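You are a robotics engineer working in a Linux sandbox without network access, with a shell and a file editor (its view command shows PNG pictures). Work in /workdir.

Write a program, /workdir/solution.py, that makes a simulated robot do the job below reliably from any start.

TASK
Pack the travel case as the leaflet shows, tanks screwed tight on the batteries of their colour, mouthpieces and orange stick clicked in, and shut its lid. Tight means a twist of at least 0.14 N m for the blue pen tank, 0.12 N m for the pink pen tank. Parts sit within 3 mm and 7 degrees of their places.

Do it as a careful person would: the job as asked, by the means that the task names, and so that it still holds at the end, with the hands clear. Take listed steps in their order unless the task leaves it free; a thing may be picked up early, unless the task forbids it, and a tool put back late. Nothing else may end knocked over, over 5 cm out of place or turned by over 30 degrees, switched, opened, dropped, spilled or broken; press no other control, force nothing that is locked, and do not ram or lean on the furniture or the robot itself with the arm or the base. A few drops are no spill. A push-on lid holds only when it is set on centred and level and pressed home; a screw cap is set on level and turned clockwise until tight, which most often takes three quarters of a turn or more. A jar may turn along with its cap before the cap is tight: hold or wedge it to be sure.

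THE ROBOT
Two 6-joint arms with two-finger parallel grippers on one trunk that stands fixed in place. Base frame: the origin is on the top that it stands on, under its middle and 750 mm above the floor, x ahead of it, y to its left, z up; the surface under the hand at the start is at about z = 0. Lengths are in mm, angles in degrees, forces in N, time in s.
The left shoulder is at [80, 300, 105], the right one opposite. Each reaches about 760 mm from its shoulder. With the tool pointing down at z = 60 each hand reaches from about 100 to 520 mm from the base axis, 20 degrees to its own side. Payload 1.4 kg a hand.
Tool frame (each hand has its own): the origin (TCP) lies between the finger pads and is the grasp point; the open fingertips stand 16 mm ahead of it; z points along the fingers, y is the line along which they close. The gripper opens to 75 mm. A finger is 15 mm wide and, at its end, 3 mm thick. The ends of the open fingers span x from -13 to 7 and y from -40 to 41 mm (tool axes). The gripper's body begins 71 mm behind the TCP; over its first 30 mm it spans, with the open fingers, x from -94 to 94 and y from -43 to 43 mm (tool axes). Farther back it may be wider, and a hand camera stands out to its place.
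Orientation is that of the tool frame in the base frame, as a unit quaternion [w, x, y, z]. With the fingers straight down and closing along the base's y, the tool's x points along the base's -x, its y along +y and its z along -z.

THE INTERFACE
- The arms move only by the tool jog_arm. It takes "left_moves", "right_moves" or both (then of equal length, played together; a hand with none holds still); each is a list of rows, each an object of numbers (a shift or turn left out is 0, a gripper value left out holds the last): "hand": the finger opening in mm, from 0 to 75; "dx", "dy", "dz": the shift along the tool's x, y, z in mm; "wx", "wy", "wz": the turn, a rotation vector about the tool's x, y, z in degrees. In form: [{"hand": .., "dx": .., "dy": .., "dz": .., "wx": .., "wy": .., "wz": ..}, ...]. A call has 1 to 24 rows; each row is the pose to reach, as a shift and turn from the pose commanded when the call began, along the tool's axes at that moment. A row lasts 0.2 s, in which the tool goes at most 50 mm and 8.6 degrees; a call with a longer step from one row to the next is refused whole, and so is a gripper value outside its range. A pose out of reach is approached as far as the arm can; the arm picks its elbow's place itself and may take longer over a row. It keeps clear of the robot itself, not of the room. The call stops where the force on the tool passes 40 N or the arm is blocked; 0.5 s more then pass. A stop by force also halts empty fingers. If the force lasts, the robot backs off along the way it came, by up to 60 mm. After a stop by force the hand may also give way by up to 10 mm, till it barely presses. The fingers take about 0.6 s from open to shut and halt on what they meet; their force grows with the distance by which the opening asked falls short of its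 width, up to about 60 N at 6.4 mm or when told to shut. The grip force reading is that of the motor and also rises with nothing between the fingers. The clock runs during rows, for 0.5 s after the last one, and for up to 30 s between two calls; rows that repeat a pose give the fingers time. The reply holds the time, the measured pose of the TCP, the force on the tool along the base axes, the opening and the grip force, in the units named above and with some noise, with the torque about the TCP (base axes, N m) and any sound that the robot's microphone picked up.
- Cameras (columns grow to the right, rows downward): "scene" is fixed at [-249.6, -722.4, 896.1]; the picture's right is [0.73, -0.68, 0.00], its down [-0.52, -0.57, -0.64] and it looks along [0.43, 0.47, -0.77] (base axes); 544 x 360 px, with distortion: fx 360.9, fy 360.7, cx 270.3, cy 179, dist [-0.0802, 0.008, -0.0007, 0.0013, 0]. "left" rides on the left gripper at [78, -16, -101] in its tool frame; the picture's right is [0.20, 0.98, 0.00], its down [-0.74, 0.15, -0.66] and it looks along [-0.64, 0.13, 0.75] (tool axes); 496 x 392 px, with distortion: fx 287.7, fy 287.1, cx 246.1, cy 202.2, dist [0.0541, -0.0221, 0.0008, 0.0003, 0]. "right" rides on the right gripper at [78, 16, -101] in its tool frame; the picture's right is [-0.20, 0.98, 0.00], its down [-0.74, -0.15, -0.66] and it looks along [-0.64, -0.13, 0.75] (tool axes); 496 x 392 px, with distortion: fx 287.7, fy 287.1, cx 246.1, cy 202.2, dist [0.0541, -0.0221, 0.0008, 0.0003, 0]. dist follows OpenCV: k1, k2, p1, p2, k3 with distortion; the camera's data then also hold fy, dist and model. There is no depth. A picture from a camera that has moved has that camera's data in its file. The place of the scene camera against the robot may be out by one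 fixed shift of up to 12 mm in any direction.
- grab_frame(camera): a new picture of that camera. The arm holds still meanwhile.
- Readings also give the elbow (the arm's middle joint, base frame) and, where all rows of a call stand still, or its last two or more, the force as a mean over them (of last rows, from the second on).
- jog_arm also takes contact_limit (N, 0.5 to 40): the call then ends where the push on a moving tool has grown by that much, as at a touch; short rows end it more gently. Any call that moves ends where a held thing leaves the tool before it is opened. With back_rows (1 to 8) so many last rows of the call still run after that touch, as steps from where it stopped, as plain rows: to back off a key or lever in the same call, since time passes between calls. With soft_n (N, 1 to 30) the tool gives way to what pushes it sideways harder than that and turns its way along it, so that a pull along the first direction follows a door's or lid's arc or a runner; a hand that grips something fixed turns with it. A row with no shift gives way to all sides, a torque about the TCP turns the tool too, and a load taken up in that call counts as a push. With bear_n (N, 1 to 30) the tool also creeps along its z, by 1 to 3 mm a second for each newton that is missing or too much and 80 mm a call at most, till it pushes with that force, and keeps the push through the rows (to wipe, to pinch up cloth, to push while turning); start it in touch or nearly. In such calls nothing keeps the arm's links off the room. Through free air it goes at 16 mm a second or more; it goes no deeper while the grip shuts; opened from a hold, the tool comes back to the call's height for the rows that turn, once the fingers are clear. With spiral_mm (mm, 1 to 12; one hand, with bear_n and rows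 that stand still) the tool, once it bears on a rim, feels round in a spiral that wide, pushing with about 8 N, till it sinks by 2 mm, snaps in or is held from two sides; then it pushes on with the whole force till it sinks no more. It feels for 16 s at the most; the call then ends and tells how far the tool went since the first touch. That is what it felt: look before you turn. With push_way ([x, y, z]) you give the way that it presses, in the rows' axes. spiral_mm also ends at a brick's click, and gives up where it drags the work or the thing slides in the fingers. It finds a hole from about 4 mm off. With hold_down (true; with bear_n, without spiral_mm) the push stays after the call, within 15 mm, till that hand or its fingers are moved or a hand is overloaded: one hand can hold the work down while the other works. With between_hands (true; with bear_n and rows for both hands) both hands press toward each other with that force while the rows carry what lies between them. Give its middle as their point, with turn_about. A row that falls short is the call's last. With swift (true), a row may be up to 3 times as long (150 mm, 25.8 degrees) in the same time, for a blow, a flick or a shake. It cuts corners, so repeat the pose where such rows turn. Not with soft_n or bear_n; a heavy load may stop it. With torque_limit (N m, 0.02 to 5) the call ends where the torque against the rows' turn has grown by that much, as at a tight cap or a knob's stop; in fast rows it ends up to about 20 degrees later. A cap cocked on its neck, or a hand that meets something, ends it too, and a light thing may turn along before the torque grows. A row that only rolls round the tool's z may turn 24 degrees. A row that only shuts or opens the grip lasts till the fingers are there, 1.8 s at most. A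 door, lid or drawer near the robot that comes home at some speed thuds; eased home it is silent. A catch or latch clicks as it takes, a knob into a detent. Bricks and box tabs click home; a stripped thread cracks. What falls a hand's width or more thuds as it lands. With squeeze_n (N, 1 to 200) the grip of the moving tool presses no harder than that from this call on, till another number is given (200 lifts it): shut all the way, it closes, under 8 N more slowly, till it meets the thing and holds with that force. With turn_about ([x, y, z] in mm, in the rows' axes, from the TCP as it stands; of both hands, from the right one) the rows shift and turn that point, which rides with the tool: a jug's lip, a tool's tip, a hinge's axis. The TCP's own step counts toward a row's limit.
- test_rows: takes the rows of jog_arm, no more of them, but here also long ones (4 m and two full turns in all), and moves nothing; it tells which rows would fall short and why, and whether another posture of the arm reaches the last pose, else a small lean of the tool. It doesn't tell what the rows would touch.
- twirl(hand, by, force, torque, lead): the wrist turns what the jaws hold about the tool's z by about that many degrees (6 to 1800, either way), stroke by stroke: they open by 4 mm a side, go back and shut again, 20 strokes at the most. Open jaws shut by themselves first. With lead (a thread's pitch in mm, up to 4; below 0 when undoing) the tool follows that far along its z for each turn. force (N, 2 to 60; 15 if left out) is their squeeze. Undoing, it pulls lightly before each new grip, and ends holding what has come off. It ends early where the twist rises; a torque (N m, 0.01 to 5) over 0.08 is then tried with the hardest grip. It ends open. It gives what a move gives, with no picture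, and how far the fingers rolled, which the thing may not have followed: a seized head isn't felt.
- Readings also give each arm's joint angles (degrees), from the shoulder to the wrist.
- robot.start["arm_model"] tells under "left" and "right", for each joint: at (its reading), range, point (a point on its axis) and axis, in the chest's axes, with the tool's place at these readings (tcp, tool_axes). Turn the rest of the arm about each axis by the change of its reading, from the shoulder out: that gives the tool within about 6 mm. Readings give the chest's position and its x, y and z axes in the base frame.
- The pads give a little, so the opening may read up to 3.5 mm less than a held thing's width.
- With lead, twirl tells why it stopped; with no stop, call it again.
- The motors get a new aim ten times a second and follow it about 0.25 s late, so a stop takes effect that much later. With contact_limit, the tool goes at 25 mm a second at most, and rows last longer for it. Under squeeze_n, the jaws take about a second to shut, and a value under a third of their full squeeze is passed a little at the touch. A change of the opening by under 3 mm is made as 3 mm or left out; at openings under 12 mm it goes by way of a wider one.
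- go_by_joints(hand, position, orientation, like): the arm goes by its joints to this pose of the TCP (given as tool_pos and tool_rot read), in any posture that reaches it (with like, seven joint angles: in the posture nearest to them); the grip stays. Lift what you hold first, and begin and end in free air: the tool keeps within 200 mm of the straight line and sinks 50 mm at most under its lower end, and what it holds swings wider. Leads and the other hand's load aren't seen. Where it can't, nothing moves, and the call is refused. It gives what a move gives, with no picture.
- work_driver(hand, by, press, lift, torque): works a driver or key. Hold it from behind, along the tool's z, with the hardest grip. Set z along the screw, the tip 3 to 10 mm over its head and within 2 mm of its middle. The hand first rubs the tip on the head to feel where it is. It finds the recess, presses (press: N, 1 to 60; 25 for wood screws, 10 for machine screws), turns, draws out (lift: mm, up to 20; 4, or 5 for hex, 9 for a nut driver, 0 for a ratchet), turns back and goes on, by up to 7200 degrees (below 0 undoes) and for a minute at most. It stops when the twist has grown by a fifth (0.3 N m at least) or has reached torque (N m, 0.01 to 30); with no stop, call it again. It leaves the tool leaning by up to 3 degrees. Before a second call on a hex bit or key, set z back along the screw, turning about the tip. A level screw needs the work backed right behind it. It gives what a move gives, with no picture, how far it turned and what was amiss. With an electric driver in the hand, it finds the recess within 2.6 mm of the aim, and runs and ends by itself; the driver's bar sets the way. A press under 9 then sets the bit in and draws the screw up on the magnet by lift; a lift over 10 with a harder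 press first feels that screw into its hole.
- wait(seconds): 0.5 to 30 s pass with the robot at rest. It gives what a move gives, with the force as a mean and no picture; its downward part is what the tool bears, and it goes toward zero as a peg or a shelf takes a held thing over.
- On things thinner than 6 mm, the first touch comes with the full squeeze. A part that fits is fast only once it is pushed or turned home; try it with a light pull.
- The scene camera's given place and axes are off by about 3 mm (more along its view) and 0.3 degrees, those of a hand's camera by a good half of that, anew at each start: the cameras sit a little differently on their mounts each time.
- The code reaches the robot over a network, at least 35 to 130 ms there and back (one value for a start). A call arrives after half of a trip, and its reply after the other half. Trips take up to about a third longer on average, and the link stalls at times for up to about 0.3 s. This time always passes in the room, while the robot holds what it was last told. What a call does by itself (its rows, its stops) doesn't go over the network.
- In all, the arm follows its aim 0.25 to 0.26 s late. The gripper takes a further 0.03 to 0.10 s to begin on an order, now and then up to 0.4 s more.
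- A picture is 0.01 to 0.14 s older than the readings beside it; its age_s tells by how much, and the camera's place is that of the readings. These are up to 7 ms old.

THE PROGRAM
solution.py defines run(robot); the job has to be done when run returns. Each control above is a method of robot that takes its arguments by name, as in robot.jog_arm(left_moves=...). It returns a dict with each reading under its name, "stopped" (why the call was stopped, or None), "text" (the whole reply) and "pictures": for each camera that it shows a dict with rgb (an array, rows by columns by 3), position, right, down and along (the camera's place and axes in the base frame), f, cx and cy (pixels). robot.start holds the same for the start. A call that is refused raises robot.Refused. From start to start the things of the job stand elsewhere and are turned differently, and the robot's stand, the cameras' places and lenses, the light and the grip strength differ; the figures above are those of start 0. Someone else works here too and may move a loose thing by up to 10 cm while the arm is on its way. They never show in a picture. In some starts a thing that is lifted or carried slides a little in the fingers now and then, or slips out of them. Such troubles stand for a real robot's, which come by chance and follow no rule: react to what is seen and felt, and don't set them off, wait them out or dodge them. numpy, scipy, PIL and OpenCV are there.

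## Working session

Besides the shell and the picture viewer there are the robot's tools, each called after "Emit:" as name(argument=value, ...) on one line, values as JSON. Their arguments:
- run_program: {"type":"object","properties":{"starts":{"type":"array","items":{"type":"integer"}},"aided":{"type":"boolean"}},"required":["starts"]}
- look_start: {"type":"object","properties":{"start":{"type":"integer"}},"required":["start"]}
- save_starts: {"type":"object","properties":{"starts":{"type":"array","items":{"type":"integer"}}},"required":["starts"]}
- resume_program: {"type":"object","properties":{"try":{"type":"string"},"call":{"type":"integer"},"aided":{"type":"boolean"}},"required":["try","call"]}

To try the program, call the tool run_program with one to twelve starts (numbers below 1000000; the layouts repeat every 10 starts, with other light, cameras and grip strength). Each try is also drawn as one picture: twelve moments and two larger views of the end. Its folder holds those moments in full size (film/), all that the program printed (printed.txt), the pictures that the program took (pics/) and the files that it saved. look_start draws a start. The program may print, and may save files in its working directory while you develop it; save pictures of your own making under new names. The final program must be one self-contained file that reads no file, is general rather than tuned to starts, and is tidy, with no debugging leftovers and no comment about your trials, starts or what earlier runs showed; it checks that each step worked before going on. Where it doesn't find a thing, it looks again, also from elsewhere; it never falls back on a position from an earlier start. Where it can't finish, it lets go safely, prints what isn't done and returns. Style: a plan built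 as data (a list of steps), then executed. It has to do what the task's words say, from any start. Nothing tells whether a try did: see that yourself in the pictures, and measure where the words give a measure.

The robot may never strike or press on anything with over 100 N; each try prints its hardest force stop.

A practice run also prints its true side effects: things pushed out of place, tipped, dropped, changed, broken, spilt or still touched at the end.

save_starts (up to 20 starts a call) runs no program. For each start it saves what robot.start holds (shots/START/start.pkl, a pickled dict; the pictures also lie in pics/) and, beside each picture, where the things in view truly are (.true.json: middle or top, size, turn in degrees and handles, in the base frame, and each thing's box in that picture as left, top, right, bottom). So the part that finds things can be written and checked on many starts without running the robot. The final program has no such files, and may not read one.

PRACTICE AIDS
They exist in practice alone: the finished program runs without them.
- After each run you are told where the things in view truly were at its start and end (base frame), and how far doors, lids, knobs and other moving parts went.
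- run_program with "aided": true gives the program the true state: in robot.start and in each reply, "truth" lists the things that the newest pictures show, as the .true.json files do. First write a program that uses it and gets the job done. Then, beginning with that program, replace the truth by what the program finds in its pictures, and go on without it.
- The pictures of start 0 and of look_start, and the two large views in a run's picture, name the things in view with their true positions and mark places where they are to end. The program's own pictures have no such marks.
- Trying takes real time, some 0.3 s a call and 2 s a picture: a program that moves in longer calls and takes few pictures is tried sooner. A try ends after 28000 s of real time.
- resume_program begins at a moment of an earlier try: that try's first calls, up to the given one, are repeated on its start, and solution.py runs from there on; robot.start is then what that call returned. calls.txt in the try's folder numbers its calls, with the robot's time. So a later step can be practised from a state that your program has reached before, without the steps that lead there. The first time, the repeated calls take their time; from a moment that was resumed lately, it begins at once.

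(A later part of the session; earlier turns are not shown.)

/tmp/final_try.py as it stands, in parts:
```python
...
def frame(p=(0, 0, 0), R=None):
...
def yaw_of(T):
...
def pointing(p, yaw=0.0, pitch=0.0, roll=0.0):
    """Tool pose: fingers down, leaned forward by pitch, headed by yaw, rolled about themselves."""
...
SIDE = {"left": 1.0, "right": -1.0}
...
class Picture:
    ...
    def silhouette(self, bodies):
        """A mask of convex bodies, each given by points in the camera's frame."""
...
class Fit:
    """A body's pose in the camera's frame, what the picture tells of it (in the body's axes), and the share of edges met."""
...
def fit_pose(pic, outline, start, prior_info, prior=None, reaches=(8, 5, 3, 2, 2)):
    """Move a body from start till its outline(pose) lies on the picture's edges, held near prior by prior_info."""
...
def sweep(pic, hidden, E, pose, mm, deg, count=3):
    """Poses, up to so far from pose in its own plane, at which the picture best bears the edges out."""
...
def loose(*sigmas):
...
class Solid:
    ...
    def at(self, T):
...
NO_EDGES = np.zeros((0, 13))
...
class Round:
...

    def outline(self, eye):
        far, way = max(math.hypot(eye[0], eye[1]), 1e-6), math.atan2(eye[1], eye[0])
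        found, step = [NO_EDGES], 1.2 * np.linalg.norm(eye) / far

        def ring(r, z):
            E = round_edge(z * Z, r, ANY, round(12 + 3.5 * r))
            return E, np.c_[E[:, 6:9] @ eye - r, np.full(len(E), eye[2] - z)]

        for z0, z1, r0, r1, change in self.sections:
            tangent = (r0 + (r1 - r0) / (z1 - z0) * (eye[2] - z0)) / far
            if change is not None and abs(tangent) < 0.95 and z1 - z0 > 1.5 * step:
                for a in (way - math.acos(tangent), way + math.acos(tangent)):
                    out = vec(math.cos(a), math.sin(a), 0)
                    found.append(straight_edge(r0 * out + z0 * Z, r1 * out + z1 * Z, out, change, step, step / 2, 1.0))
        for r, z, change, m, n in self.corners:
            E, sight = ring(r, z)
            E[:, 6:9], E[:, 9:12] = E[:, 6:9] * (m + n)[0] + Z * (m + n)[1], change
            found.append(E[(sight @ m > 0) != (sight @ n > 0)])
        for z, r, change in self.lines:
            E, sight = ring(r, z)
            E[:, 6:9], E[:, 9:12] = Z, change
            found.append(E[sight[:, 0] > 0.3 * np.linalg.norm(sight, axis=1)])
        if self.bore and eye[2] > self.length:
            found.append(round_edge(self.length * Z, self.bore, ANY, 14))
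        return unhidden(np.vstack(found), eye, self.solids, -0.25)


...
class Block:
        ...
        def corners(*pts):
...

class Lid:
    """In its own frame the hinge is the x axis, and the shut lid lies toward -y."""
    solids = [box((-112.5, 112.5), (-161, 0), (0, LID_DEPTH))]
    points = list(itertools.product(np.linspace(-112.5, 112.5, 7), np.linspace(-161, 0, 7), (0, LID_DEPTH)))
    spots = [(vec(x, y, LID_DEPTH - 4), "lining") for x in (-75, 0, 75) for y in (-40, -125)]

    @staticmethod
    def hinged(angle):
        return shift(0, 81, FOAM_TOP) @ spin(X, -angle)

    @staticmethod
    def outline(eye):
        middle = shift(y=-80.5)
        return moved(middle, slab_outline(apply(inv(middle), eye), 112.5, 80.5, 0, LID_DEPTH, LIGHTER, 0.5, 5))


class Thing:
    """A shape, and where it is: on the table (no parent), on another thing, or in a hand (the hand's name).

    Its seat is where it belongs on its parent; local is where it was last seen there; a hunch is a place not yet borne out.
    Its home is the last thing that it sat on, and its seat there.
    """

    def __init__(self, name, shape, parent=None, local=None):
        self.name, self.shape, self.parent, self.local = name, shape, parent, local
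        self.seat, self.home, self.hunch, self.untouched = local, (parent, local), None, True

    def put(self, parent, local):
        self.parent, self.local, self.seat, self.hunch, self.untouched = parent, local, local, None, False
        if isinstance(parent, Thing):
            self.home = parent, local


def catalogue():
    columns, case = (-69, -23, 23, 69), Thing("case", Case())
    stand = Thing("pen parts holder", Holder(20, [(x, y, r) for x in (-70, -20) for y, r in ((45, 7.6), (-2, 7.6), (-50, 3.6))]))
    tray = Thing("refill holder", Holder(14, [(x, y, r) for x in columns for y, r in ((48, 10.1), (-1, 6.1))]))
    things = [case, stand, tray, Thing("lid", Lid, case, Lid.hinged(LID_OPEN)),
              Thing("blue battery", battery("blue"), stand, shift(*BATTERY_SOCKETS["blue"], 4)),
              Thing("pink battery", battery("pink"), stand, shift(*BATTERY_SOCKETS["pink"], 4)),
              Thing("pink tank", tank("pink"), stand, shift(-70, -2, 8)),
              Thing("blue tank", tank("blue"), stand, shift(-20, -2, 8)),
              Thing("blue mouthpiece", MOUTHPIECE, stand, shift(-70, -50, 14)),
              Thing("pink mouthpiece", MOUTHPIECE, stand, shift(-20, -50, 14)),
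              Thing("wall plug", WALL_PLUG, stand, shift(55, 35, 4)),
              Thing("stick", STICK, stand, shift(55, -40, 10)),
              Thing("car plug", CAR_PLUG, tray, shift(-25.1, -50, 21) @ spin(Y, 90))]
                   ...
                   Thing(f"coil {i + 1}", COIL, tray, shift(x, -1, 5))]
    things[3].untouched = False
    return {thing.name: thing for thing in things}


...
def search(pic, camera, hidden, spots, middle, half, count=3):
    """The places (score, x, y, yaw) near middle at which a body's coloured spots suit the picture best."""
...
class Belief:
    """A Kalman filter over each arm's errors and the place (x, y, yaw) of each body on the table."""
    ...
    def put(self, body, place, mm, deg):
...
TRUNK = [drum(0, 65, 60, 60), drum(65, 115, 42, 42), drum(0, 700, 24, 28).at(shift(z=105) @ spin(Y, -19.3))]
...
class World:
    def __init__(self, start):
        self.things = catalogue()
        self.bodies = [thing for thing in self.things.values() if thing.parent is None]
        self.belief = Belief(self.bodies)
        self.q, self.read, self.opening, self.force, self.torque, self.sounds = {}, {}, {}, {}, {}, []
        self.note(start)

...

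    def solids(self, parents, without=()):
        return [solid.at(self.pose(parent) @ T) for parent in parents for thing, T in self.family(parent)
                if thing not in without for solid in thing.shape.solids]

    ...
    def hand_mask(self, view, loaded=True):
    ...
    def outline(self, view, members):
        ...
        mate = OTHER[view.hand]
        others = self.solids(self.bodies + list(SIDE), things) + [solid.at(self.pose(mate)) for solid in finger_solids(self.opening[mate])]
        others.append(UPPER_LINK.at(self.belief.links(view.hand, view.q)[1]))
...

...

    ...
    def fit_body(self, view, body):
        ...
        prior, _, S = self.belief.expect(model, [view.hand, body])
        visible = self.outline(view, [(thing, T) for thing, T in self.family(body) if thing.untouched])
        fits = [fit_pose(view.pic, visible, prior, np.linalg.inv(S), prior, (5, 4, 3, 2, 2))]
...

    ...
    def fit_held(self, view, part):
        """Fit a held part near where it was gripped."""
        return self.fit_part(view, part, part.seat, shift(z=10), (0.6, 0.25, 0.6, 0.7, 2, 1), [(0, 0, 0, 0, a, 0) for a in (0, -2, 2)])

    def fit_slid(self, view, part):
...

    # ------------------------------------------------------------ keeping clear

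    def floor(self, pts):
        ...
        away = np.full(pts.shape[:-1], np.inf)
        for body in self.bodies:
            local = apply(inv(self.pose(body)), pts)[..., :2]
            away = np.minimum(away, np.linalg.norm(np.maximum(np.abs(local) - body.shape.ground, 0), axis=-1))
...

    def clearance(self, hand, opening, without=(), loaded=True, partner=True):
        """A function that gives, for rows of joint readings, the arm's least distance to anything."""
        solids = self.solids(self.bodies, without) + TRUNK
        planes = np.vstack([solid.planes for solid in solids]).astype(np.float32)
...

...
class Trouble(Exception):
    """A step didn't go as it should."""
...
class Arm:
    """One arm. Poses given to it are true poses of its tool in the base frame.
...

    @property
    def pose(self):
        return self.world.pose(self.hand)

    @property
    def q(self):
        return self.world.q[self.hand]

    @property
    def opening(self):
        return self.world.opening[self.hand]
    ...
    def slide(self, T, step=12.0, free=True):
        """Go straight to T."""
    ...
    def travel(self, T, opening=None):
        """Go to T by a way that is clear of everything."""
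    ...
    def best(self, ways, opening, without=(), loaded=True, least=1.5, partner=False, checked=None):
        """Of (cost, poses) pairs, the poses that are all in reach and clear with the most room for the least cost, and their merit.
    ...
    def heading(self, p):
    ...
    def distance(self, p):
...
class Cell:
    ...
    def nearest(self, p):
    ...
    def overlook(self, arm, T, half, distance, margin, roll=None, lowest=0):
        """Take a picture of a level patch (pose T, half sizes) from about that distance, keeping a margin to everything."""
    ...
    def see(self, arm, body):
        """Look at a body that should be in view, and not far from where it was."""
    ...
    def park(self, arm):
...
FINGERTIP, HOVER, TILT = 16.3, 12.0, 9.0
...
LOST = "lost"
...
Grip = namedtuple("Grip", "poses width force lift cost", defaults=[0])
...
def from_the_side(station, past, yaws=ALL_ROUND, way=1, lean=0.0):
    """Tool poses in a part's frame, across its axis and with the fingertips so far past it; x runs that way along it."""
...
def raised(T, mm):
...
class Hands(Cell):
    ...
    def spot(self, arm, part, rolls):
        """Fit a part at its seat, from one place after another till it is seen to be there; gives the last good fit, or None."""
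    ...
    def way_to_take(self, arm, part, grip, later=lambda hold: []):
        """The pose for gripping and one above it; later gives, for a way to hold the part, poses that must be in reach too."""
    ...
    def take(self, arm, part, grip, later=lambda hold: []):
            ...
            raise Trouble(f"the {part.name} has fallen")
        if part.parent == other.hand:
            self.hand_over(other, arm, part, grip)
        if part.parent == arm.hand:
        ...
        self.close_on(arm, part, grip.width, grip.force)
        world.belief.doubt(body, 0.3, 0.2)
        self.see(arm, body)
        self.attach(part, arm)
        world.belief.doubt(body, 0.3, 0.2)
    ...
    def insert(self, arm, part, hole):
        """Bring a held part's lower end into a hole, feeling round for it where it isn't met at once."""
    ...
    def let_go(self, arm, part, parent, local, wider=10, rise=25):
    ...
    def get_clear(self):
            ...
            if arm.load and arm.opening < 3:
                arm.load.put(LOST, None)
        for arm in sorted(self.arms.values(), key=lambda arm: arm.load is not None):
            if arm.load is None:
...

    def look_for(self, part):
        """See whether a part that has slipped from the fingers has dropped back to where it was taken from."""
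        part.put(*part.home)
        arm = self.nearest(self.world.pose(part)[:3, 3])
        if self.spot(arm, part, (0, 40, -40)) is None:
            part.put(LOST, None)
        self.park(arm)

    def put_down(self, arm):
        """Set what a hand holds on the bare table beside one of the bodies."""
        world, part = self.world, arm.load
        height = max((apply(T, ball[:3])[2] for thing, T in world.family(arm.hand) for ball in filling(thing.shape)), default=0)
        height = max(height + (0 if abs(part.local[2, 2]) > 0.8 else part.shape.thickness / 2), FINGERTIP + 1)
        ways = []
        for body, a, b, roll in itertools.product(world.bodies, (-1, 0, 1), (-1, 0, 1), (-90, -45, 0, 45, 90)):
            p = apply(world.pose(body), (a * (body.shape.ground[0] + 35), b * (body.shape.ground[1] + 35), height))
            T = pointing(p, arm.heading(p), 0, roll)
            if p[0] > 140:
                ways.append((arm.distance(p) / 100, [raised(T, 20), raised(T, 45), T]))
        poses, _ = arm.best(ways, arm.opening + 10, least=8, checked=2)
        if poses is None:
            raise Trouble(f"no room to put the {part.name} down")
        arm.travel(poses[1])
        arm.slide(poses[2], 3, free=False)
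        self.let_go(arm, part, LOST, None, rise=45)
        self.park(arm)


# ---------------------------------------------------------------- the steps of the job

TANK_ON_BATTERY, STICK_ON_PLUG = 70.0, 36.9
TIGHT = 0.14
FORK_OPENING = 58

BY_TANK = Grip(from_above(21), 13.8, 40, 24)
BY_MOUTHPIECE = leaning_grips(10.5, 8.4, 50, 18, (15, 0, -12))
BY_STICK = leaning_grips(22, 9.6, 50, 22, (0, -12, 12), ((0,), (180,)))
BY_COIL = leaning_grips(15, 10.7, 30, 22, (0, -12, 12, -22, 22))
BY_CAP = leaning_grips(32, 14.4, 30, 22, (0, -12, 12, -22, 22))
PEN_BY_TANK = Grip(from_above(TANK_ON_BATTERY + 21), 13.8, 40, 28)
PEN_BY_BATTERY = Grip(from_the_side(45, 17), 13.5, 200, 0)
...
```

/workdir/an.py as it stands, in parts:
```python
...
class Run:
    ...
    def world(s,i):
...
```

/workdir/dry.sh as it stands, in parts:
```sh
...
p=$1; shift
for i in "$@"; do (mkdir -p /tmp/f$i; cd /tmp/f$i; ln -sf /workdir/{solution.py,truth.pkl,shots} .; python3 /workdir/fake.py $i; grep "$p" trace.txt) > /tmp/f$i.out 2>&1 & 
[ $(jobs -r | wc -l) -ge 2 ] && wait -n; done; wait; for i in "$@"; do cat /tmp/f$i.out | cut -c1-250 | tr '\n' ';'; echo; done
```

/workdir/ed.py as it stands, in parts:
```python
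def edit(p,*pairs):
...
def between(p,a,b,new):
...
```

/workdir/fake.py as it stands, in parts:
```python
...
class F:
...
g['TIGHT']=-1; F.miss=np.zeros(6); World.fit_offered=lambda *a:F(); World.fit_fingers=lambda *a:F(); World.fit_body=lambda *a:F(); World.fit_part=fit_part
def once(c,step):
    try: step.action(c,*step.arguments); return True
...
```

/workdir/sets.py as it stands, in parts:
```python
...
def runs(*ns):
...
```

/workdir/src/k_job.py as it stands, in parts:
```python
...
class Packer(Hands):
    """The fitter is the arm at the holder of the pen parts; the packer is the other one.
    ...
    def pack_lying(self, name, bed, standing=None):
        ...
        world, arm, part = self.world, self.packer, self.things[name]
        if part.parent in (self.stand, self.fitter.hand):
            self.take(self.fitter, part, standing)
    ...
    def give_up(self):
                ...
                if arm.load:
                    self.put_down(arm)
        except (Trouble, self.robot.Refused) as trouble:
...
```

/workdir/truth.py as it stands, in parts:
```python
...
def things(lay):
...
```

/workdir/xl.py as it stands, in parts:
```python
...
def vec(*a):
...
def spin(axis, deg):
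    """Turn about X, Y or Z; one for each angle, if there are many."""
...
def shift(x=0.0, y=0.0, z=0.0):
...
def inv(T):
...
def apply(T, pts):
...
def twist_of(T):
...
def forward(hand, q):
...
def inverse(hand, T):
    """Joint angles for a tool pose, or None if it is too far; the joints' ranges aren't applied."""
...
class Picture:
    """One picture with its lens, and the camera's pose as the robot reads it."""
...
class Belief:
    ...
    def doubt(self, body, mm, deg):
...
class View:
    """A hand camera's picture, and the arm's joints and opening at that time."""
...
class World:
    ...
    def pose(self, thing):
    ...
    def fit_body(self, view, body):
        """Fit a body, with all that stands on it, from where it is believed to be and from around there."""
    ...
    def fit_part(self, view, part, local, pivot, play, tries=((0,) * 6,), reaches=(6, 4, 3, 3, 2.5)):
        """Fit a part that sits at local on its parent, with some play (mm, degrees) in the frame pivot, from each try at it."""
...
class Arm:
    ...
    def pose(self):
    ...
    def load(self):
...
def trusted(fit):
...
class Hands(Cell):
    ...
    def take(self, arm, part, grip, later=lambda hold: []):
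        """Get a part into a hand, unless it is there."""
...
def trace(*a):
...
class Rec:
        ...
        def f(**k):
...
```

View /workdir/v/m.png

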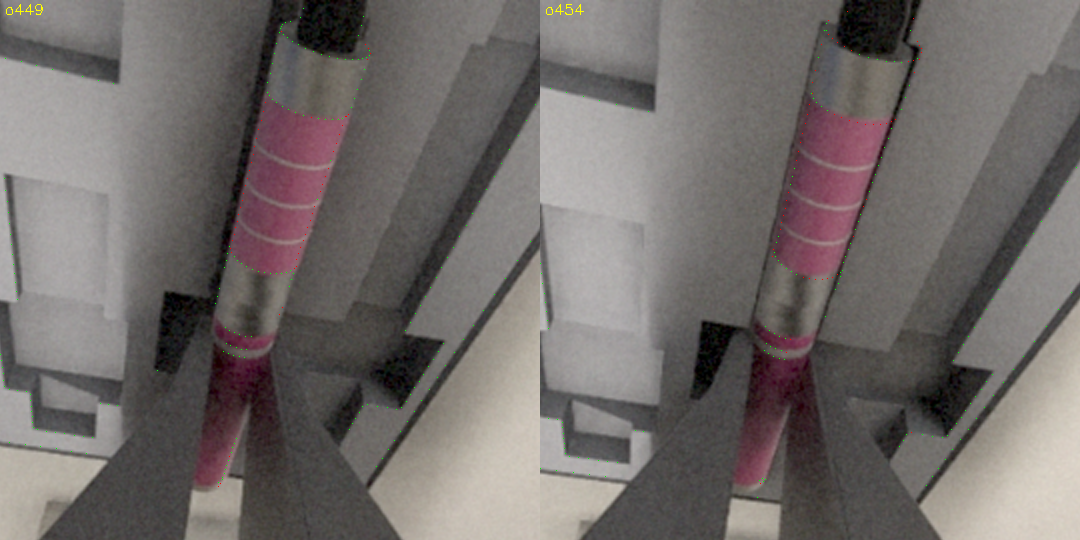

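```bash
cd /workdir && cat sets.py | head -20; cat > t.py <<'EOF'
from sets import *
import re
rows={}
for run in (28,30,33,34,35):
  for n,s,r in runs(run):
    L=open(r.d+'/trace.txt').read().split('\n'); step=None; first=False
    for l in L:
        if '=====' in l: step=l.split(None,3)[3]; first=True; k=0
        elif step in('pack the pink pen','pack the blue pen','pack the car plug') and ' ready' in l: k+=1
        elif step in('pack the pink pen','pack the blue pen','pack the car plug') and ' at [' in l and first:
            first=False; i=int(l.split()[0]); v=[float(a) for a in re.findall(r'-?\d+\.\d+',l)]
            j=next(j for j in range(i,i+6) if r.log[j][0]=='grab_frame'); T=r.log[j][2]['truth']
            c=[t for t in T if t['name']=='travel case'][0]; case=shift(*c['centre'][:2])@spin(Z,c['yaw'])
            nm={'pack the pink pen':'pink pen battery','pack the blue pen':'blue pen battery','pack the car plug':'short car plug'}[step]
            p=[apply(inv(case),vec(*t['centre'])) for t in T if t['name']==nm]
            if p: rows.setdefault((step,'B' if s%10 in(2,7) else 'A'),[]).append((v[0],v[1],v[2],v[5],*p[0]))
for k,v in sorted(rows.items()):
    v=np.array(v); print(k,len(v),'mean',v.mean(0),'sd',v.std(0),'true x',v[:,4].min().round(1),v[:,4].max().round(1),'max z',v[:,2:4].max().round(1))
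EOF
python3 t.py
```

```text
# picture sets of the stick and plug steps
from an import *
def steps(r):
    L=[l.split() for l in open(r.d+'/trace.txt') if ' ===== ' in l]
    return {' '.join(l[3:]):[i for i in r.pics if int(l[0])<=i<(int(L[k+1][0]) if k+1<len(L) else 10**6)] for k,l in enumerate(L)}
def runs(*ns):
    for n in ns:
        for d in sorted(glob.glob(f'runs/{n:03d}_*')): yield n,int(d.split('start')[1]),Run(n,int(d.split('start')[1]))
def crop(v,w,p,half,sc,E=(),gamma=.9):
    uv=v.pic.pixels(apply(inv(w.camera(v)),p)).astype(int)
    x0=int(np.clip(uv[0]-half[0],0,496-2*half[0])); y0=int(np.clip(uv[1]-half[1],0,392-2*half[1]))
    return overlay(v,E,sc,(x0,y0,x0+2*half[0],y0+2*half[1]),gamma)
def sheet(ims,cols,path='/tmp/a.png'):
    ims=ims+[0*ims[0]]*(-len(ims)%cols)
    cv2.imwrite(path,np.vstack([np.hstack(ims[k:k+cols]) for k in range(0,len(ims),cols)])[...,::-1])
def cached(*tags):
    st,L=pickle.load(open('/tmp/set.pkl','rb'))
    for tag,n,s,i,S,h,pic,tr in L:
        if tag in tags:
            r=Run.__new__(Run); r.st=st; r.log={i:['',{'camera':h},{'pictures':{h:pic}},S]}; w,v=r.world(i); yield tag,n,s,i,w,v,tr
('pack the blue pen', 'A') 32 mean [  0.14   0.06   0.6    0.77 -62.74 -54.58  20.16] sd [0.59 0.46 0.49 0.61 1.03 0.47 0.44] true x -64.9 -61.0 max z 3.0
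('pack the blue pen', 'B') 8 mean [ -0.28   0.15   0.49   0.28 -63.38 -55.48  20.12] sd [0.4  0.3  0.35 0.22 0.6  0.3  0.33] true x -64.3 -62.3 max z 1.0
('pack the car plug', 'A') 32 mean [-0.13  0.19  3.17  3.19 24.49 18.53 25.72] sd [0.52 0.58 0.65 0.64 0.56 0.65 0.76] true x 22.9 25.3 max z 5.1
('pack the car plug', 'B') 8 mean [-0.33 -0.33  3.44  3.29 24.69 18.25 25.38] sd [0.43 0.46 0.44 0.45 0.32 0.45 0.48] true x 24.4 25.4 max z 4.3
('pack the pink pen', 'A') 32 mean [  0.07   0.03   0.54   0.51 -62.81 -22.47  20.22] sd [0.46 0.42 0.45 0.54 0.68 0.46 0.41] true x -64.8 -61.2 max z 2.5
('pack the pink pen', 'B') 8 mean [ -0.    -0.08   0.45   0.1  -63.14 -23.33  20.12] sd [0.48 0.4  0.3  0.29 0.79 0.34 0.33] true x -64.3 -62.3 max z 0.8
```

```bash
cd /workdir && cat > t.py <<'EOF'
from an import *
import json
from PIL import Image
R=Run(37,87); w0,v0=R.world(430); seat=None
for n in (444,447,449,454,456,465,467,478,480,492,494,505,507,534):
    w,_=R.world(430)
    d=json.load(open(f'runs/036_start87/pics/{n}_left.json')); d['rgb']=np.array(Image.open(f'runs/036_start87/pics/{n}_left.png').convert('RGB')); pic=Picture(d)
    mount=inv(forward('left',v0.q))@v0.pic.pose
    q=inverse('left',pic.pose@inv(mount)); w.q['left']=q; v=View('left',pic,q,12.7); case=w.things['case']; pen=w.things['pink battery']
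    w.belief.doubt(case,3,1); x0=w.belief.x.copy(); f=w.fit_body(v,case); f.take(); f=w.fit_body(v,case); f.take()
    out=[]
    for sw in (2,12):
        k=w.fit_part(v,pen,pen.seat,shift(z=10),(0.6,0.25,0.6,0.7,sw,1),[(0,0,0,0,a,0) for a in range(-sw,sw+1,2)])
        T=inv(w.pose(case))@w.pose('left')@k.local; out+=['| %.2f %d'%(k.share,k.count),k.miss[[0,2,4]],(apply(T,(0,0,0))-vec(-99.75,-23,19.7))[[0,2]],(apply(T,(0,0,129))-vec(29.25,-23,19.7))[2].round(1)]
    print(n,*out)
EOF
python3 t.py
```

```text
444 | 0.76 111 [-1.12 -1.09  1.05] [234.47 194.23] 288.6 | 0.78 114 [-1.34 -0.73  1.34] [234.19 193.66] 288.5
447 | 0.93 143 [-2.22 -0.07 -0.43] [ 0.53 33.38] 30.7 | 0.93 143 [-2.23 -0.06 -0.44] [ 0.52 33.38] 30.7
449 | 0.70 106 [-1.97 -0.06  0.15] [-0.41  9.43] 10.6 | 0.71 108 [-1.99 -0.05  0.11] [-0.43  9.46] 10.5
454 | 0.67 87 [-0.46 -1.98  2.68] [ 2.12 -0.09] 6.2 | 0.68 85 [-0.59 -1.62  3.14] [ 1.98 -0.82] 6.5
456 | 0.65 91 [ 0.   -1.87  2.99] [1.96 9.69] 12.2 | 0.73 110 [-2.05 -0.09  0.27] [-0.42 10.55] 6.9
465 | 0.26 12 [ 0.39  0.1  -0.29] [1.65 1.78] -4.0 | 0.73 69 [-1.76 -0.68  3.13] [-0.3   0.09] 2.0
467 | 0.48 50 [ 0.08 -0.4   2.24] [ 1.17 11.63] -1.1 | 0.66 90 [-0.56 -1.75  4.8 ] [ 0.76 10.98] 4.0
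478 | 0.38 25 [0.05 0.16 1.64] [-4.87 10.08] -4.4 | 0.66 90 [-0.72 -1.5   6.03] [-5.37  8.26] 3.6
480 | 0.37 50 [0.34 0.21 1.12] [-9.23 18.26] 0.5 | 0.72 100 [-1.91 -0.58  4.07] [-11.37  17.24] 6.1
492 | 0.37 29 [0.17 0.07 2.16] [-9.71 12.38] -4.1 | 0.65 89 [-0.57 -1.75  6.25] [-10.13  10.95] 3.6
494 | 0.36 28 [0.17 0.08 2.41] [-9.34 12.59] -4.1 | 0.66 91 [-0.73 -1.55  6.3 ] [-9.96 11.21] 3.3
505 | 0.56 27 [ 0.9   0.31 -2.88] [-7.93 16.55] -12.8 | 0.67 89 [-0.91 -1.54  6.62] [-10.12  11.07] 2.8
507 | 0.39 31 [0.18 0.11 2.95] [-9.02 11.81] -3.4 | 0.66 89 [-0.99 -1.33  6.46] [-9.91 10.63] 3.3
534 | 0.63 27 [ 0.5   0.41 -0.39] [-4.08 13.8 ] -11.5 | 0.69 86 [-1.51 -1.06  7.92] [-6.27  8.99] 2.2
```

```bash
cd /workdir && python3 - <<'EOF'
s=open('t.py').read()
s=s.replace("for sw in (2,12):","if seat is not None: pen.local=seat\n    last=twist_of(shift(z=-10)@pen.local@inv(pen.seat)@shift(z=10))\n    for tries in ([last+vec(0,0,0,0,a,0) for a in (0,-2,2)]+[(0,)*6],[(x,0,0,0,a,0) for x in (-2,0,2) for a in range(-10,11,2)]):")
s=s.replace("0.7,sw,1),[(0,0,0,0,a,0) for a in range(-sw,sw+1,2)])","0.7,2 if len(tries)<5 else 8,1),tries)\n        if len(tries)<5 and trusted(k): seat=k.local")
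open('t.py','w').write(s)
EOF
python3 t.py
```

```text
444 | 0.77 113 [-1.42 -0.68  1.19] [234.29 193.66] 288.2 | 0.77 114 [-1.43 -0.66  1.2 ] [234.28 193.63] 288.2
447 | 0.93 143 [-2.22 -0.08 -0.41] [ 0.53 33.38] 30.7 | 0.94 144 [-2.23 -0.07 -0.44] [ 0.52 33.4 ] 30.7
449 | 0.70 107 [-2.   -0.05  0.11] [-0.43  9.46] 10.5 | 0.70 107 [-1.99 -0.05  0.12] [-0.43  9.45] 10.5
454 | 0.96 65 [-1.79 -0.44  0.71] [0.5  0.19] 2.0 | 0.94 65 [-1.76 -0.46  0.79] [0.54 0.14] 2.1
456 | 0.73 110 [-2.06 -0.08  0.25] [-0.43 10.56] 6.9 | 0.74 111 [-2.06 -0.09  0.26] [-0.42 10.56] 6.9
465 | 0.91 60 [-1.87 -0.6   3.  ] [-0.43  0.14] 1.8 | 0.74 65 [-1.77 -0.67  3.14] [-0.31  0.08] 2.0
467 | 0.66 90 [-0.85 -1.44  4.63] [ 0.41 10.89] 3.5 | 0.68 92 [-0.51 -1.8   4.84] [ 0.83 10.98] 4.1
478 | 0.69 85 [-1.26 -1.16  5.19] [-5.95  8.78] 2.2 | 0.68 90 [-0.91 -1.42  5.75] [-5.56  8.46] 3.2
480 | 0.71 99 [-2.15 -0.45  3.63] [-11.61  17.55] 5.4 | 0.72 100 [-1.91 -0.58  4.06] [-11.38  17.25] 6.0
492 | 0.68 87 [-1.21 -1.37  5.23] [-10.8   11.64] 2.0 | 0.68 90 [-0.71 -1.67  6.05] [-10.27  11.09] 3.3
494 | 0.70 92 [-1.2  -1.23  5.59] [-10.47  11.64] 2.1 | 0.68 93 [-0.79 -1.47  6.23] [-10.04  11.21] 3.1
505 | 0.67 83 [-1.11 -1.72  5.74] [-10.2   12.03] 1.8 | 0.67 90 [-0.72 -1.84  6.7 ] [-9.85 11.23] 3.2
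507 | 0.69 92 [-1.3  -1.19  5.94] [-10.22  11.03] 2.5 | 0.66 89 [-1.   -1.33  6.45] [-9.92 10.65] 3.3
534 | 0.74 80 [-2.11 -0.69  7.04] [-6.94  9.56] 0.8 | 0.71 93 [-1.12 -1.39  8.39] [-5.8   8.78] 3.1
```

```bash
cd /workdir && cp -r src src_v36 && cat > /tmp/e2.py <<'EOF'
import sys; sys.path.insert(0,'/workdir')
from ed import *
edit('src/d_things.py',
 '''class Lid:''','''class Patch:
    """The bit of the table on which, or over which, a fallen part lies."""
    ground, solids, spots = (0, 0), [], []

    @staticmethod
    def outline(_):
        return NO_EDGES


class Lid:''',
 '''    def outline(self, eye):
        return self.rim
''','''    def outline(self, _):
        return self.rim
''',
 '''    things[3].untouched = False
    return {thing.name: thing for thing in things}''','''    things[3].untouched = False
    return {thing.name: thing for thing in things + [Thing("fallen part", Patch)]}''')
edit('src/g_world.py',
 '''        self.bodies = [thing for thing in self.things.values() if thing.parent is None]
        self.belief = Belief(self.bodies)
''','''        *self.bodies, self.patch = [thing for thing in self.things.values() if thing.parent is None]
        self.belief = Belief(self.bodies + [self.patch])
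''',
 '''    def solids(self, parents, without=()):''','''    @property
    def grounds(self):
        """The bodies, and the patch while a part lies on it."""
        return self.bodies + [self.patch] * (len(self.family(self.patch)) > 1)

    def top_at(self, x, y):
        return max([0] + [body.shape.top for body in self.bodies
                          if (np.abs(apply(inv(self.pose(body)), (x, y, 0))[:2]) < body.shape.ground).all()])

    def solids(self, parents, without=()):''',
 'others = self.solids(self.bodies + list(SIDE), things) +','others = self.solids(self.grounds + list(SIDE), things) +',
 'in self.family(body) if thing.untouched])','in self.family(body) if thing.untouched or body is self.patch])',
 '''        for body in self.bodies:
            local = apply''','''        for body in self.grounds:
            local = apply''',
 'solids = self.solids(self.bodies, without) + TRUNK','solids = self.solids(self.grounds, without) + TRUNK',
 '''        """Fit a held part near where it was gripped."""
        return self.fit_part(view, part, part.seat, shift(z=10), (0.6, 0.25, 0.6, 0.7, 2, 1), [(0, 0, 0, 0, a, 0) for a in (0, -2, 2)])
''','''        """Fit a held part near where it was gripped and where it was last seen."""
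        pads = shift(z=10)
        last = twist_of(inv(pads) @ part.local @ inv(part.seat) @ pads)
        tries = [last + (0, 0, 0, 0, a, 0) for a in (0, -2, 2)] + [(x, 0, 0, 0, 0, 0) for x in (0, -2, 2)]
        return self.fit_part(view, part, part.seat, pads, (0.6, 0.25, 0.6, 0.7, 2, 1), tries)
''',
 '''    # ------------------------------------------------------------ keeping clear
''','''    def fit_fallen(self, view, part, middle):
        """Fit a part that lies level somewhere round middle; the fit has the patch's place and the part's pose on it."""
        camera, family, fits = self.camera(view), self.family(part), []
        known = [solid.at(inv(camera)).corners for solid in self.solids(self.bodies, self.bodies)]
        hidden = np.maximum(self.hand_mask(view), view.pic.silhouette(known))
        centre = np.mean([p for p, _ in self.spots(part)], 0)
        for roll in (0, 90)[:1 + isinstance(part.shape, Block)]:
            rest = spin(Y, 90) @ spin(Z, roll) @ frame(-centre)
            rest = shift(z=-min(apply(rest, solid.corners)[:, 2].min() for solid in part.shape.solids)) @ rest
            visible = self.outline(view, [(thing, rest @ T) for thing, T in family])
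            spots = [(apply(rest, p) + 10 * Z, colour) for p, colour in self.spots(part)]
            for (_, x, y, _), yaw in itertools.product(search(view.pic, camera, hidden, spots, middle, (160, 160), 5), range(0, 360, 20)):
                plane = inv(camera) @ shift(x, y, self.top_at(x, y)) @ spin(Z, yaw)
                E = visible(plane)
                if len(E) > 15:
                    start = sweep(view.pic, hidden, E, plane, 15, 10, 1)[0]
                    fits.append(fit_pose(view.pic, visible, start, loose(10, 10, 1, 0.5, 0.5, 15), plane, (3, 2, 2)))
                    found = camera @ fits[-1].pose
                    fits[-1].place, fits[-1].local = (*found[:2, 3], yaw_of(found)), shift(z=self.top_at(x, y)) @ rest
        return max(fits, key=lambda fit: fit.share ** 3 * fit.count, default=Fit(None, None, 0, 0))

    # ------------------------------------------------------------ keeping clear
''')
edit('src/j_hands.py',
 '''        if part.parent == other.hand:
            self.hand_over''','''        if part.parent is world.patch and abs(grip.poses[0][2, 2]) > 0.8:
            self.pick_up(other, part, grip)
        if part.parent == other.hand:
            self.hand_over''',
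 '''        world.belief.doubt(body, 0.3, 0.2)
        self.see(arm, body)
''','''        if body is not world.patch:
            world.belief.doubt(body, 0.3, 0.2)
            self.see(arm, body)
''',
 '''                arm.load.put(LOST, None)
''','''                arm.load.put(LOST, arm.pose)
        for part in self.things.values():
            if part.parent is self.world.patch:
                part.put(LOST, self.world.pose(part))
''')
between('src/j_hands.py','    def look_for(self, part):',None,'''    def look_for(self, part):
        """Look for a part that has left the fingers: where it was taken from, then under where it was lost, then all over."""
        world, lost_at = self.world, part.local
        part.put(*part.home)
        arm = self.nearest(world.pose(part)[:3, 3])
        found = self.spot(arm, part, (0, 40, -40)) is not None
        self.park(arm)
        places = [lost_at[:3, 3] * vec(1, 1, 0)] + [vec(x, y, 0) for x in (160, 360) for y in range(-500, 501, 200)]
        for p in sorted(places, key=lambda p: np.linalg.norm(p - places[0])):
            if not found:
                part.put(LOST, lost_at)
                found = self.find_near(part, p)
        if not found:
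            part.put(LOST, lost_at)

    def find_near(self, part, p):
        """Look for a lying part round a place, and make sure of it from two sides; tells whether it is there."""
        world, arm = self.world, self.nearest(p)
        fit = world.fit_fallen(self.overlook(arm, frame(p), (90, 90), 270, 35, lowest=150), part, p)
        trace("fallen?", part.name, p, fit.share, fit.count, fit.count and fit.place)
        found = fit.share > 0.62
        if found:
            part.put(world.patch, fit.local)
            world.belief.put(world.patch, fit.place, 3, 4)
        for roll in (50, -50):
            if found:
                fit = world.fit_body(self.overlook(arm, world.pose(world.patch), (30, 30), 180, 25, roll), world.patch)
                trace("sure?", fit.share, fit.count, fit.surprise)
                found = trusted(fit) and fit.surprise < 6
                if found:
                    fit.take()
        self.park(arm)
        return found

    def pick_up(self, arm, part, then):
        """Take a lying part across its axis, its top free for the grip then; if need be, it is first laid down more handily."""
        def across(way):
            station = min(apply(then.poses[0], FINGERTIP * Z)[2] - 11.5, 0.62 * part.shape.length)
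            past = min(part.local[2, 3] - self.world.top_at(*self.world.pose(part)[:2, 3]) - 2, 5.5)
            hold = min(from_the_side(station, past, range(0, 360, 90), way), key=lambda G: (part.local @ G)[2, 2])
            held = [solid.corners for solid in part.shape.solids if solid.corners[:, 2].min() < station + 4]
            return Grip([hold], np.ptp(apply(inv(hold), np.vstack(held))[:, 1]), 40, 30)

        if self.way_to_take(arm, part, across(1))[0] is None:
            helper, grip = max(itertools.product(self.arms.values(), map(across, (1, -1))),
                               key=lambda way: self.way_to_take(way[0], part, way[1])[1])
            self.take(helper, part, grip)
            self.put_down(helper, arm)
            if not self.find_near(part, part.local[:3, 3] * vec(1, 1, 0)):
                raise Trouble(f"the {part.name} has rolled away")
        self.take(arm, part, across(1))

    def put_down(self, arm, taker):
        """Set what a hand holds on the bare table beside one of the bodies, handy for the taker."""
        world, part = self.world, arm.load
        height = max(apply(T, solid.corners)[:, 2].max() for thing, T in world.family(arm.hand) for solid in thing.shape.solids)
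        height, ways = max(height, FINGERTIP + 1), []
        for body, a, b, roll in itertools.product(world.bodies, (-1, 0, 1), (-1, 0, 1), range(-90, 91, 30)):
            p = apply(world.pose(body), (a * (body.shape.ground[0] + 35), b * (body.shape.ground[1] + 35), height))
            T = pointing(p, arm.heading(p), 0, roll)
            if p[0] > 140 and (a or b):
                awkward = abs(taker.roll(T @ part.local @ spin(Y, -90))) / 10
                ways.append((max(arm.distance(p), taker.distance(p)) / 10 + awkward, [raised(T, 20), raised(T, 45), T]))
        poses, _ = arm.best(ways, arm.opening + 10, least=8, checked=2)
        if poses is None:
            raise Trouble(f"no room to put the {part.name} down")
        arm.travel(poses[1])
        arm.slide(poses[2], 3, free=False)
        self.let_go(arm, part, LOST, poses[2], rise=45)
        self.park(arm)
''')
edit('src/k_job.py',
 'if part.parent in (self.stand, self.fitter.hand):','if standing and part.parent in (self.stand, world.patch, self.fitter.hand):',
 'self.put_down(arm)','self.put_down(arm, arm)')
edit('src/d_things.py','''    """A shape, and where it is: on the table (no parent), on another thing, or in a hand (the hand's name).
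''','''    """A shape, and where it is: on the table (no parent), on another thing, in a hand (the hand's name), or lost.
''')
EOF
python3 /tmp/e2.py; python3 final.py /tmp/final_try.py
cat exp/e13.py > exp/e18.py; cat >> exp/e18.py <<'EOF'

# test of the recovery: let go of parts while they are carried; a step that fails is skipped
DROPS={'pack the pink pen':1,'pack the blue pen':0,'pack the car plug':0,'pack the wall plug':1,'pack coil 1':0,'pack coil 3':0,'pack the brown refill':0,'pack the yellow refill':0}
NOW=[None,0]
def _play(self,aims,opening=None,_f=Arm.play,**o):
    if self.load is not None and len(aims)>4 and opening is None and CARRY[0] and NOW[0] in DROPS:
        NOW[1]+=1
        if NOW[1]>DROPS[NOW[0]]:
            del DROPS[NOW[0]]; rng=np.random.default_rng(int(abs(self.world.force[self.hand][0]*100+self.q[0]*1000))); k=int(min(len(aims),21)*rng.uniform(.15,.85))+1
            _f(self,aims[:k]); _f(self,aims[k:k+2],self.opening+12); setattr(REC[0].r,'width',0) if hasattr(REC[0].r,'T') else 0; self.grip(0); trace('DROPPED',self.load.name,self.pose[:3,3])
            raise Trouble('test drop')
    return _f(self,aims,opening,**o)
Arm.play=_play
CARRY=[0]
def _tj(self,*a,_f=Arm.travel_joints,**k):
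    CARRY[0]=1
    try: return _f(self,*a,**k)
    finally: CARRY[0]=0
Arm.travel_joints=_tj
def _co(c,step,_f=Packer.carry_out):
    NOW[:]=step.words,0; dropped=step.words in DROPS
    if 'lid' in step.words: return True
    ok=_f(c,step)
    if dropped: trace('RESULT',step.words,ok); builtins.print('RESULT',step.words,ok)
    if not ok:
        c.give_up()
        for t in c.things.values():
            if t.parent==LOST or t.parent is c.world.patch: t.parent='gone'
    return True
Packer.carry_out=_co
import builtins
print=lambda *a:None
EOF
cat >> fake.py <<'EOF'
EOF
python3 - <<'EOF'
import sys; sys.path.insert(0,'/workdir')
from ed import *
edit('/workdir/fake.py','def once(c,step):','''RNG=np.random.default_rng(1); ff=World.fit_fallen
def fallen(w,view,part,p):
    f=F(); x,y=p[:2]+RNG.normal(size=2)*8; rest=spin(Y,90)@frame(-np.mean([q for q,_ in w.spots(part)],0)); rest=shift(z=-min(apply(rest,s.corners)[:,2].min() for s in part.shape.solids))@rest
    f.place=(x,y,RNG.uniform(0,360) if abs(part.local[2,3])>25 else yaw_of(part.local@w.kept@spin(Y,-90))); f.local=shift(z=w.top_at(x,y))@rest; return f
World.fit_fallen=fallen
pd=Hands.put_down
def put_down(s,arm,taker): s.world.kept=arm.load.local; trace('RELAY'); pd(s,arm,taker)
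Hands.put_down=put_down
sp=Hands.spot
Hands.spot=lambda s,arm,part,rolls:sp(s,arm,part,rolls) if rolls[0] is None else None
def once(c,step):''')
EOF
./mk.sh exp/e18.py && ./dry.sh " again\|DROPP\|RELAY\|Error" 0 2 | sed 's/RESULT pack//g'
```

```text
undefined set() lines 2208 longest 140
 the pink pen True; the blue pen True; the car plug True; the wall plug False; coil 1 True; coil 3 True; the brown refill True; the yellow refill True;310 DROPPED pink battery [214.74 -62.74 183.33];310 again test drop;359 RELAY;376 again no room to take the pink battery;513 DROPPED blue battery [218.39 30.48 207.62];513 again test drop;643 DROPPED car plug [186.13 -501.24 89.75];643 again test drop;774 DROPPED wall plug [236.73 -56.80 163.96];774 again test drop;800 again no room to take the wall plug;827 again no room to take the wall plug;854 again no room to take the wall plug;879 DROPPED coil 1 [232.96 -395.18 136.25];879 again test drop;919 RELAY;1042 DROPPED coil 3 [181.77 -474.38 102.39];1042 again test drop;1081 RELAY;1202 DROPPED brown refill [287.12 -387.18 94.24];1202 again test drop;1239 RELAY;1367 DROPPED yellow refill [199.91 -327.22 83.05];1367 again test drop;1394 again no room to take the yellow refill;1420 again no room to take the yellow refill;1461 RELAY;
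 the pink pen True; the blue pen True; the car plug True; the wall plug True; coil 1 True; coil 3 True; the brown refill True; the yellow refill True;330 DROPPED pink battery [225.94 13.30 137.74];330 again test drop;464 DROPPED blue battery [238.91 -287.32 161.34];464 again test drop;508 RELAY;611 DROPPED car plug [212.11 99.70 69.33];611 again test drop;647 again no room to take the car plug;680 again no room to take the car plug;816 DROPPED wall plug [276.18 0.67 197.59];816 again test drop;938 DROPPED coil 1 [173.23 -78.56 85.16];938 again test drop;966 again no room to take the coil 1;1093 DROPPED coil 3 [260.10 139.18 104.48];1093 again test drop;1135 RELAY;1267 DROPPED brown refill [198.77 187.54 119.60];1267 again test drop;1306 RELAY;1321 again no room to take the brown refill;1360 RELAY;1486 DROPPED yellow refill [204.47 128.53 82.88];1486 again test drop;1524 RELAY;
```

Emit:
run_program(starts=[84,92], aided=true)

```text
start 84: the program ran to its end; ended at 2566 s after 1514 calls; force stops 0; side effects: none; picture: runs/039_start84/film.png
truly, at the start (base frame, mm): travel case middle [219.0, -231.0, 11.0], turned -90.0 degrees; blue pen battery middle [219.0, 120.0, 41.0], turned -84.0 degrees; pink pen battery middle [225.0, 70.0, 41.0], turned -84.0 degrees; white wall plug middle [223.0, -5.0, 27.0], turned -174.0 degrees; short car plug middle [132.0, -475.0, 21.0], turned 174.0 degrees; tobacco refill middle [227.0, -509.0, 27.0], turned -96.0 degrees; brass pen coil middle [189.0, -412.0, 18.0], turned -96.0 degrees; menthol refill middle [237.0, -417.0, 27.0], turned -96.0 degrees; brass pen coil middle [184.0, -458.0, 18.0], turned -96.0 degrees; vanilla refill middle [232.0, -463.0, 27.0], turned -96.0 degrees; brass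 pen coil middle [179.0, -503.0, 18.0], turned -96.0 degrees; cherry refill middle [222.0, -554.0, 27.0], turned -96.0 degrees; brass pen coil middle [174.0, -549.0, 18.0], turned -96.0 degrees; blue pen tank middle [178.0, 65.0, 31.0], turned -84.0 degrees; pink pen tank middle [172.0, 115.0, 31.0], turned -84.0 degrees; orange charging stick middle [148.0, -14.0, 29.0], turned -174.0 degrees
truly, at the end (base frame, mm): travel case middle [219.0, -231.0, 11.0], turned -90.0 degrees; blue pen battery middle [165.0, -169.0, 20.0], turned 180.0 degrees; pink pen battery middle [196.0, -167.0, 20.0], turned 180.0 degrees; white wall plug middle [281.0, -103.0, 11.0], turned 146.0 degrees; short car plug middle [243.0, -283.0, 32.0], turned -145.0 degrees; tobacco refill middle [273.0, -319.0, 29.0], turned 103.0 degrees; brass pen coil middle [189.0, -281.0, 28.0], turned -67.0 degrees; menthol refill middle [238.0, -318.0, 29.0], turned -150.0 degrees; brass pen coil middle [278.0, -175.0, 24.0], turned 80.0 degrees; vanilla refill middle [195.0, -363.0, 10.0], turned -58.0 degrees; brass pen coil middle [228.0, -427.0, 20.0], turned 7.0 degrees; cherry refill middle [165.0, -318.0, 29.0], turned -90.0 degrees; brass pen coil middle [278.0, -240.0, 24.0], turned 79.0 degrees; blue pen tank middle [165.0, -224.0, 20.0], turned 0.0 degrees; black mouthpiece middle [165.0, -251.0, 20.0], turned 179.0 degrees; pink pen tank middle [196.0, -223.0, 20.0], turned -180.0 degrees
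truly, parts that move: travel case lid turns from 0 (shut) to 112 (open) degrees: 112 at the start, 112 to 112 on the way, 112 at the end
RESULT pack the pink pen True
RESULT pack the blue pen True
RESULT pack the car plug False
RESULT pack the wall plug False
RESULT pack coil 1 False
RESULT pack coil 3 False
RESULT pack the brown refill True
RESULT pack the yellow refill False

start 92: the program ran to its end; ended at 3169 s after 1721 calls; force stops 0; side effects: none; picture: runs/039_start92/film.png
truly, at the start (base frame, mm): travel case middle [195.0, 41.0, 11.0], turned 97.0 degrees; blue pen battery middle [181.0, -315.0, 41.0], turned 96.0 degrees; pink pen battery middle [176.0, -266.0, 41.0], turned 96.0 degrees; white wall plug middle [177.0, -190.0, 27.0], turned 6.0 degrees; short car plug middle [279.0, 288.0, 21.0], turned -5.0 degrees; tobacco refill middle [183.0, 319.0, 27.0], turned 85.0 degrees; menthol refill middle [176.0, 227.0, 27.0], turned 85.0 degrees; vanilla refill middle [179.0, 273.0, 27.0], turned 85.0 degrees; cherry refill middle [187.0, 365.0, 27.0], turned 85.0 degrees; blue pen tank middle [222.0, -260.0, 31.0], turned 96.0 degrees; pink pen tank middle [228.0, -310.0, 31.0], turned 96.0 degrees; orange charging stick middle [252.0, -181.0, 29.0], turned 6.0 degrees; refill holder middle [229.0, 292.0, 7.0], turned 85.0 degrees; pen parts holder middle [218.0, -241.0, 10.0], turned 96.0 degrees; blue staff t-shirt middle [166.0, -550.0, 41.0], its own corners (two of the hem, then the upper outer ends) [[168.0, -681.0, 4.0], [143.0, -531.0, 2.0], [273.0, -646.0, 1.0], [102.0, -634.0, 1.0]], the middle of its top edge [192.0, -420.0, 7.0], 13% lying open; travel case lid middle [61.0, 24.0, 88.0], turned to 112.0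 degrees (shut 0.0, open 112.0)
truly, at the end (base frame, mm): travel case middle [195.0, 41.0, 11.0], turned 97.0 degrees; blue pen battery middle [258.0, -16.0, 20.0], turned 7.0 degrees; pink pen battery middle [225.0, -19.0, 20.0], turned 7.0 degrees; white wall plug middle [331.0, -97.0, 11.0], turned -81.0 degrees; short car plug middle [178.0, 55.0, 31.0], turned 169.0 degrees; tobacco refill middle [241.0, 176.0, 10.0], turned -102.0 degrees; menthol refill middle [166.0, 125.0, 29.0], turned 117.0 degrees; vanilla refill middle [113.0, 304.0, 9.0], turned -26.0 degrees; brass pen coil middle [280.0, 170.0, 13.0], turned 69.0 degrees; cherry refill middle [238.0, 134.0, 29.0], turned -13.0 degrees; brass pen coil middle [136.0, 42.0, 24.0], turned -13.0 degrees; blue pen tank middle [250.0, 39.0, 20.0], turned -173.0 degrees; black mouthpiece middle [247.0, 66.0, 20.0], turned -173.0 degrees; pink pen tank middle [218.0, 36.0, 20.0], turned 7.0 degrees; black mouthpiece middle [215.0, 63.0, 20.0], turned 7.0 degrees; orange charging stick middle [326.0, -65.0, 11.0], turned -82.0 degrees
truly, parts that move: travel case lid turns from 0 (shut) to 112 (open) degrees: 112 at the start, 112 to 112 on the way, 112 at the end
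RESULT pack the pink pen True
RESULT pack the blue pen True
RESULT pack the car plug False
RESULT pack the wall plug False
RESULT pack coil 1 True
RESULT pack coil 3 False
RESULT pack the brown refill False
RESULT pack the yellow refill False
```

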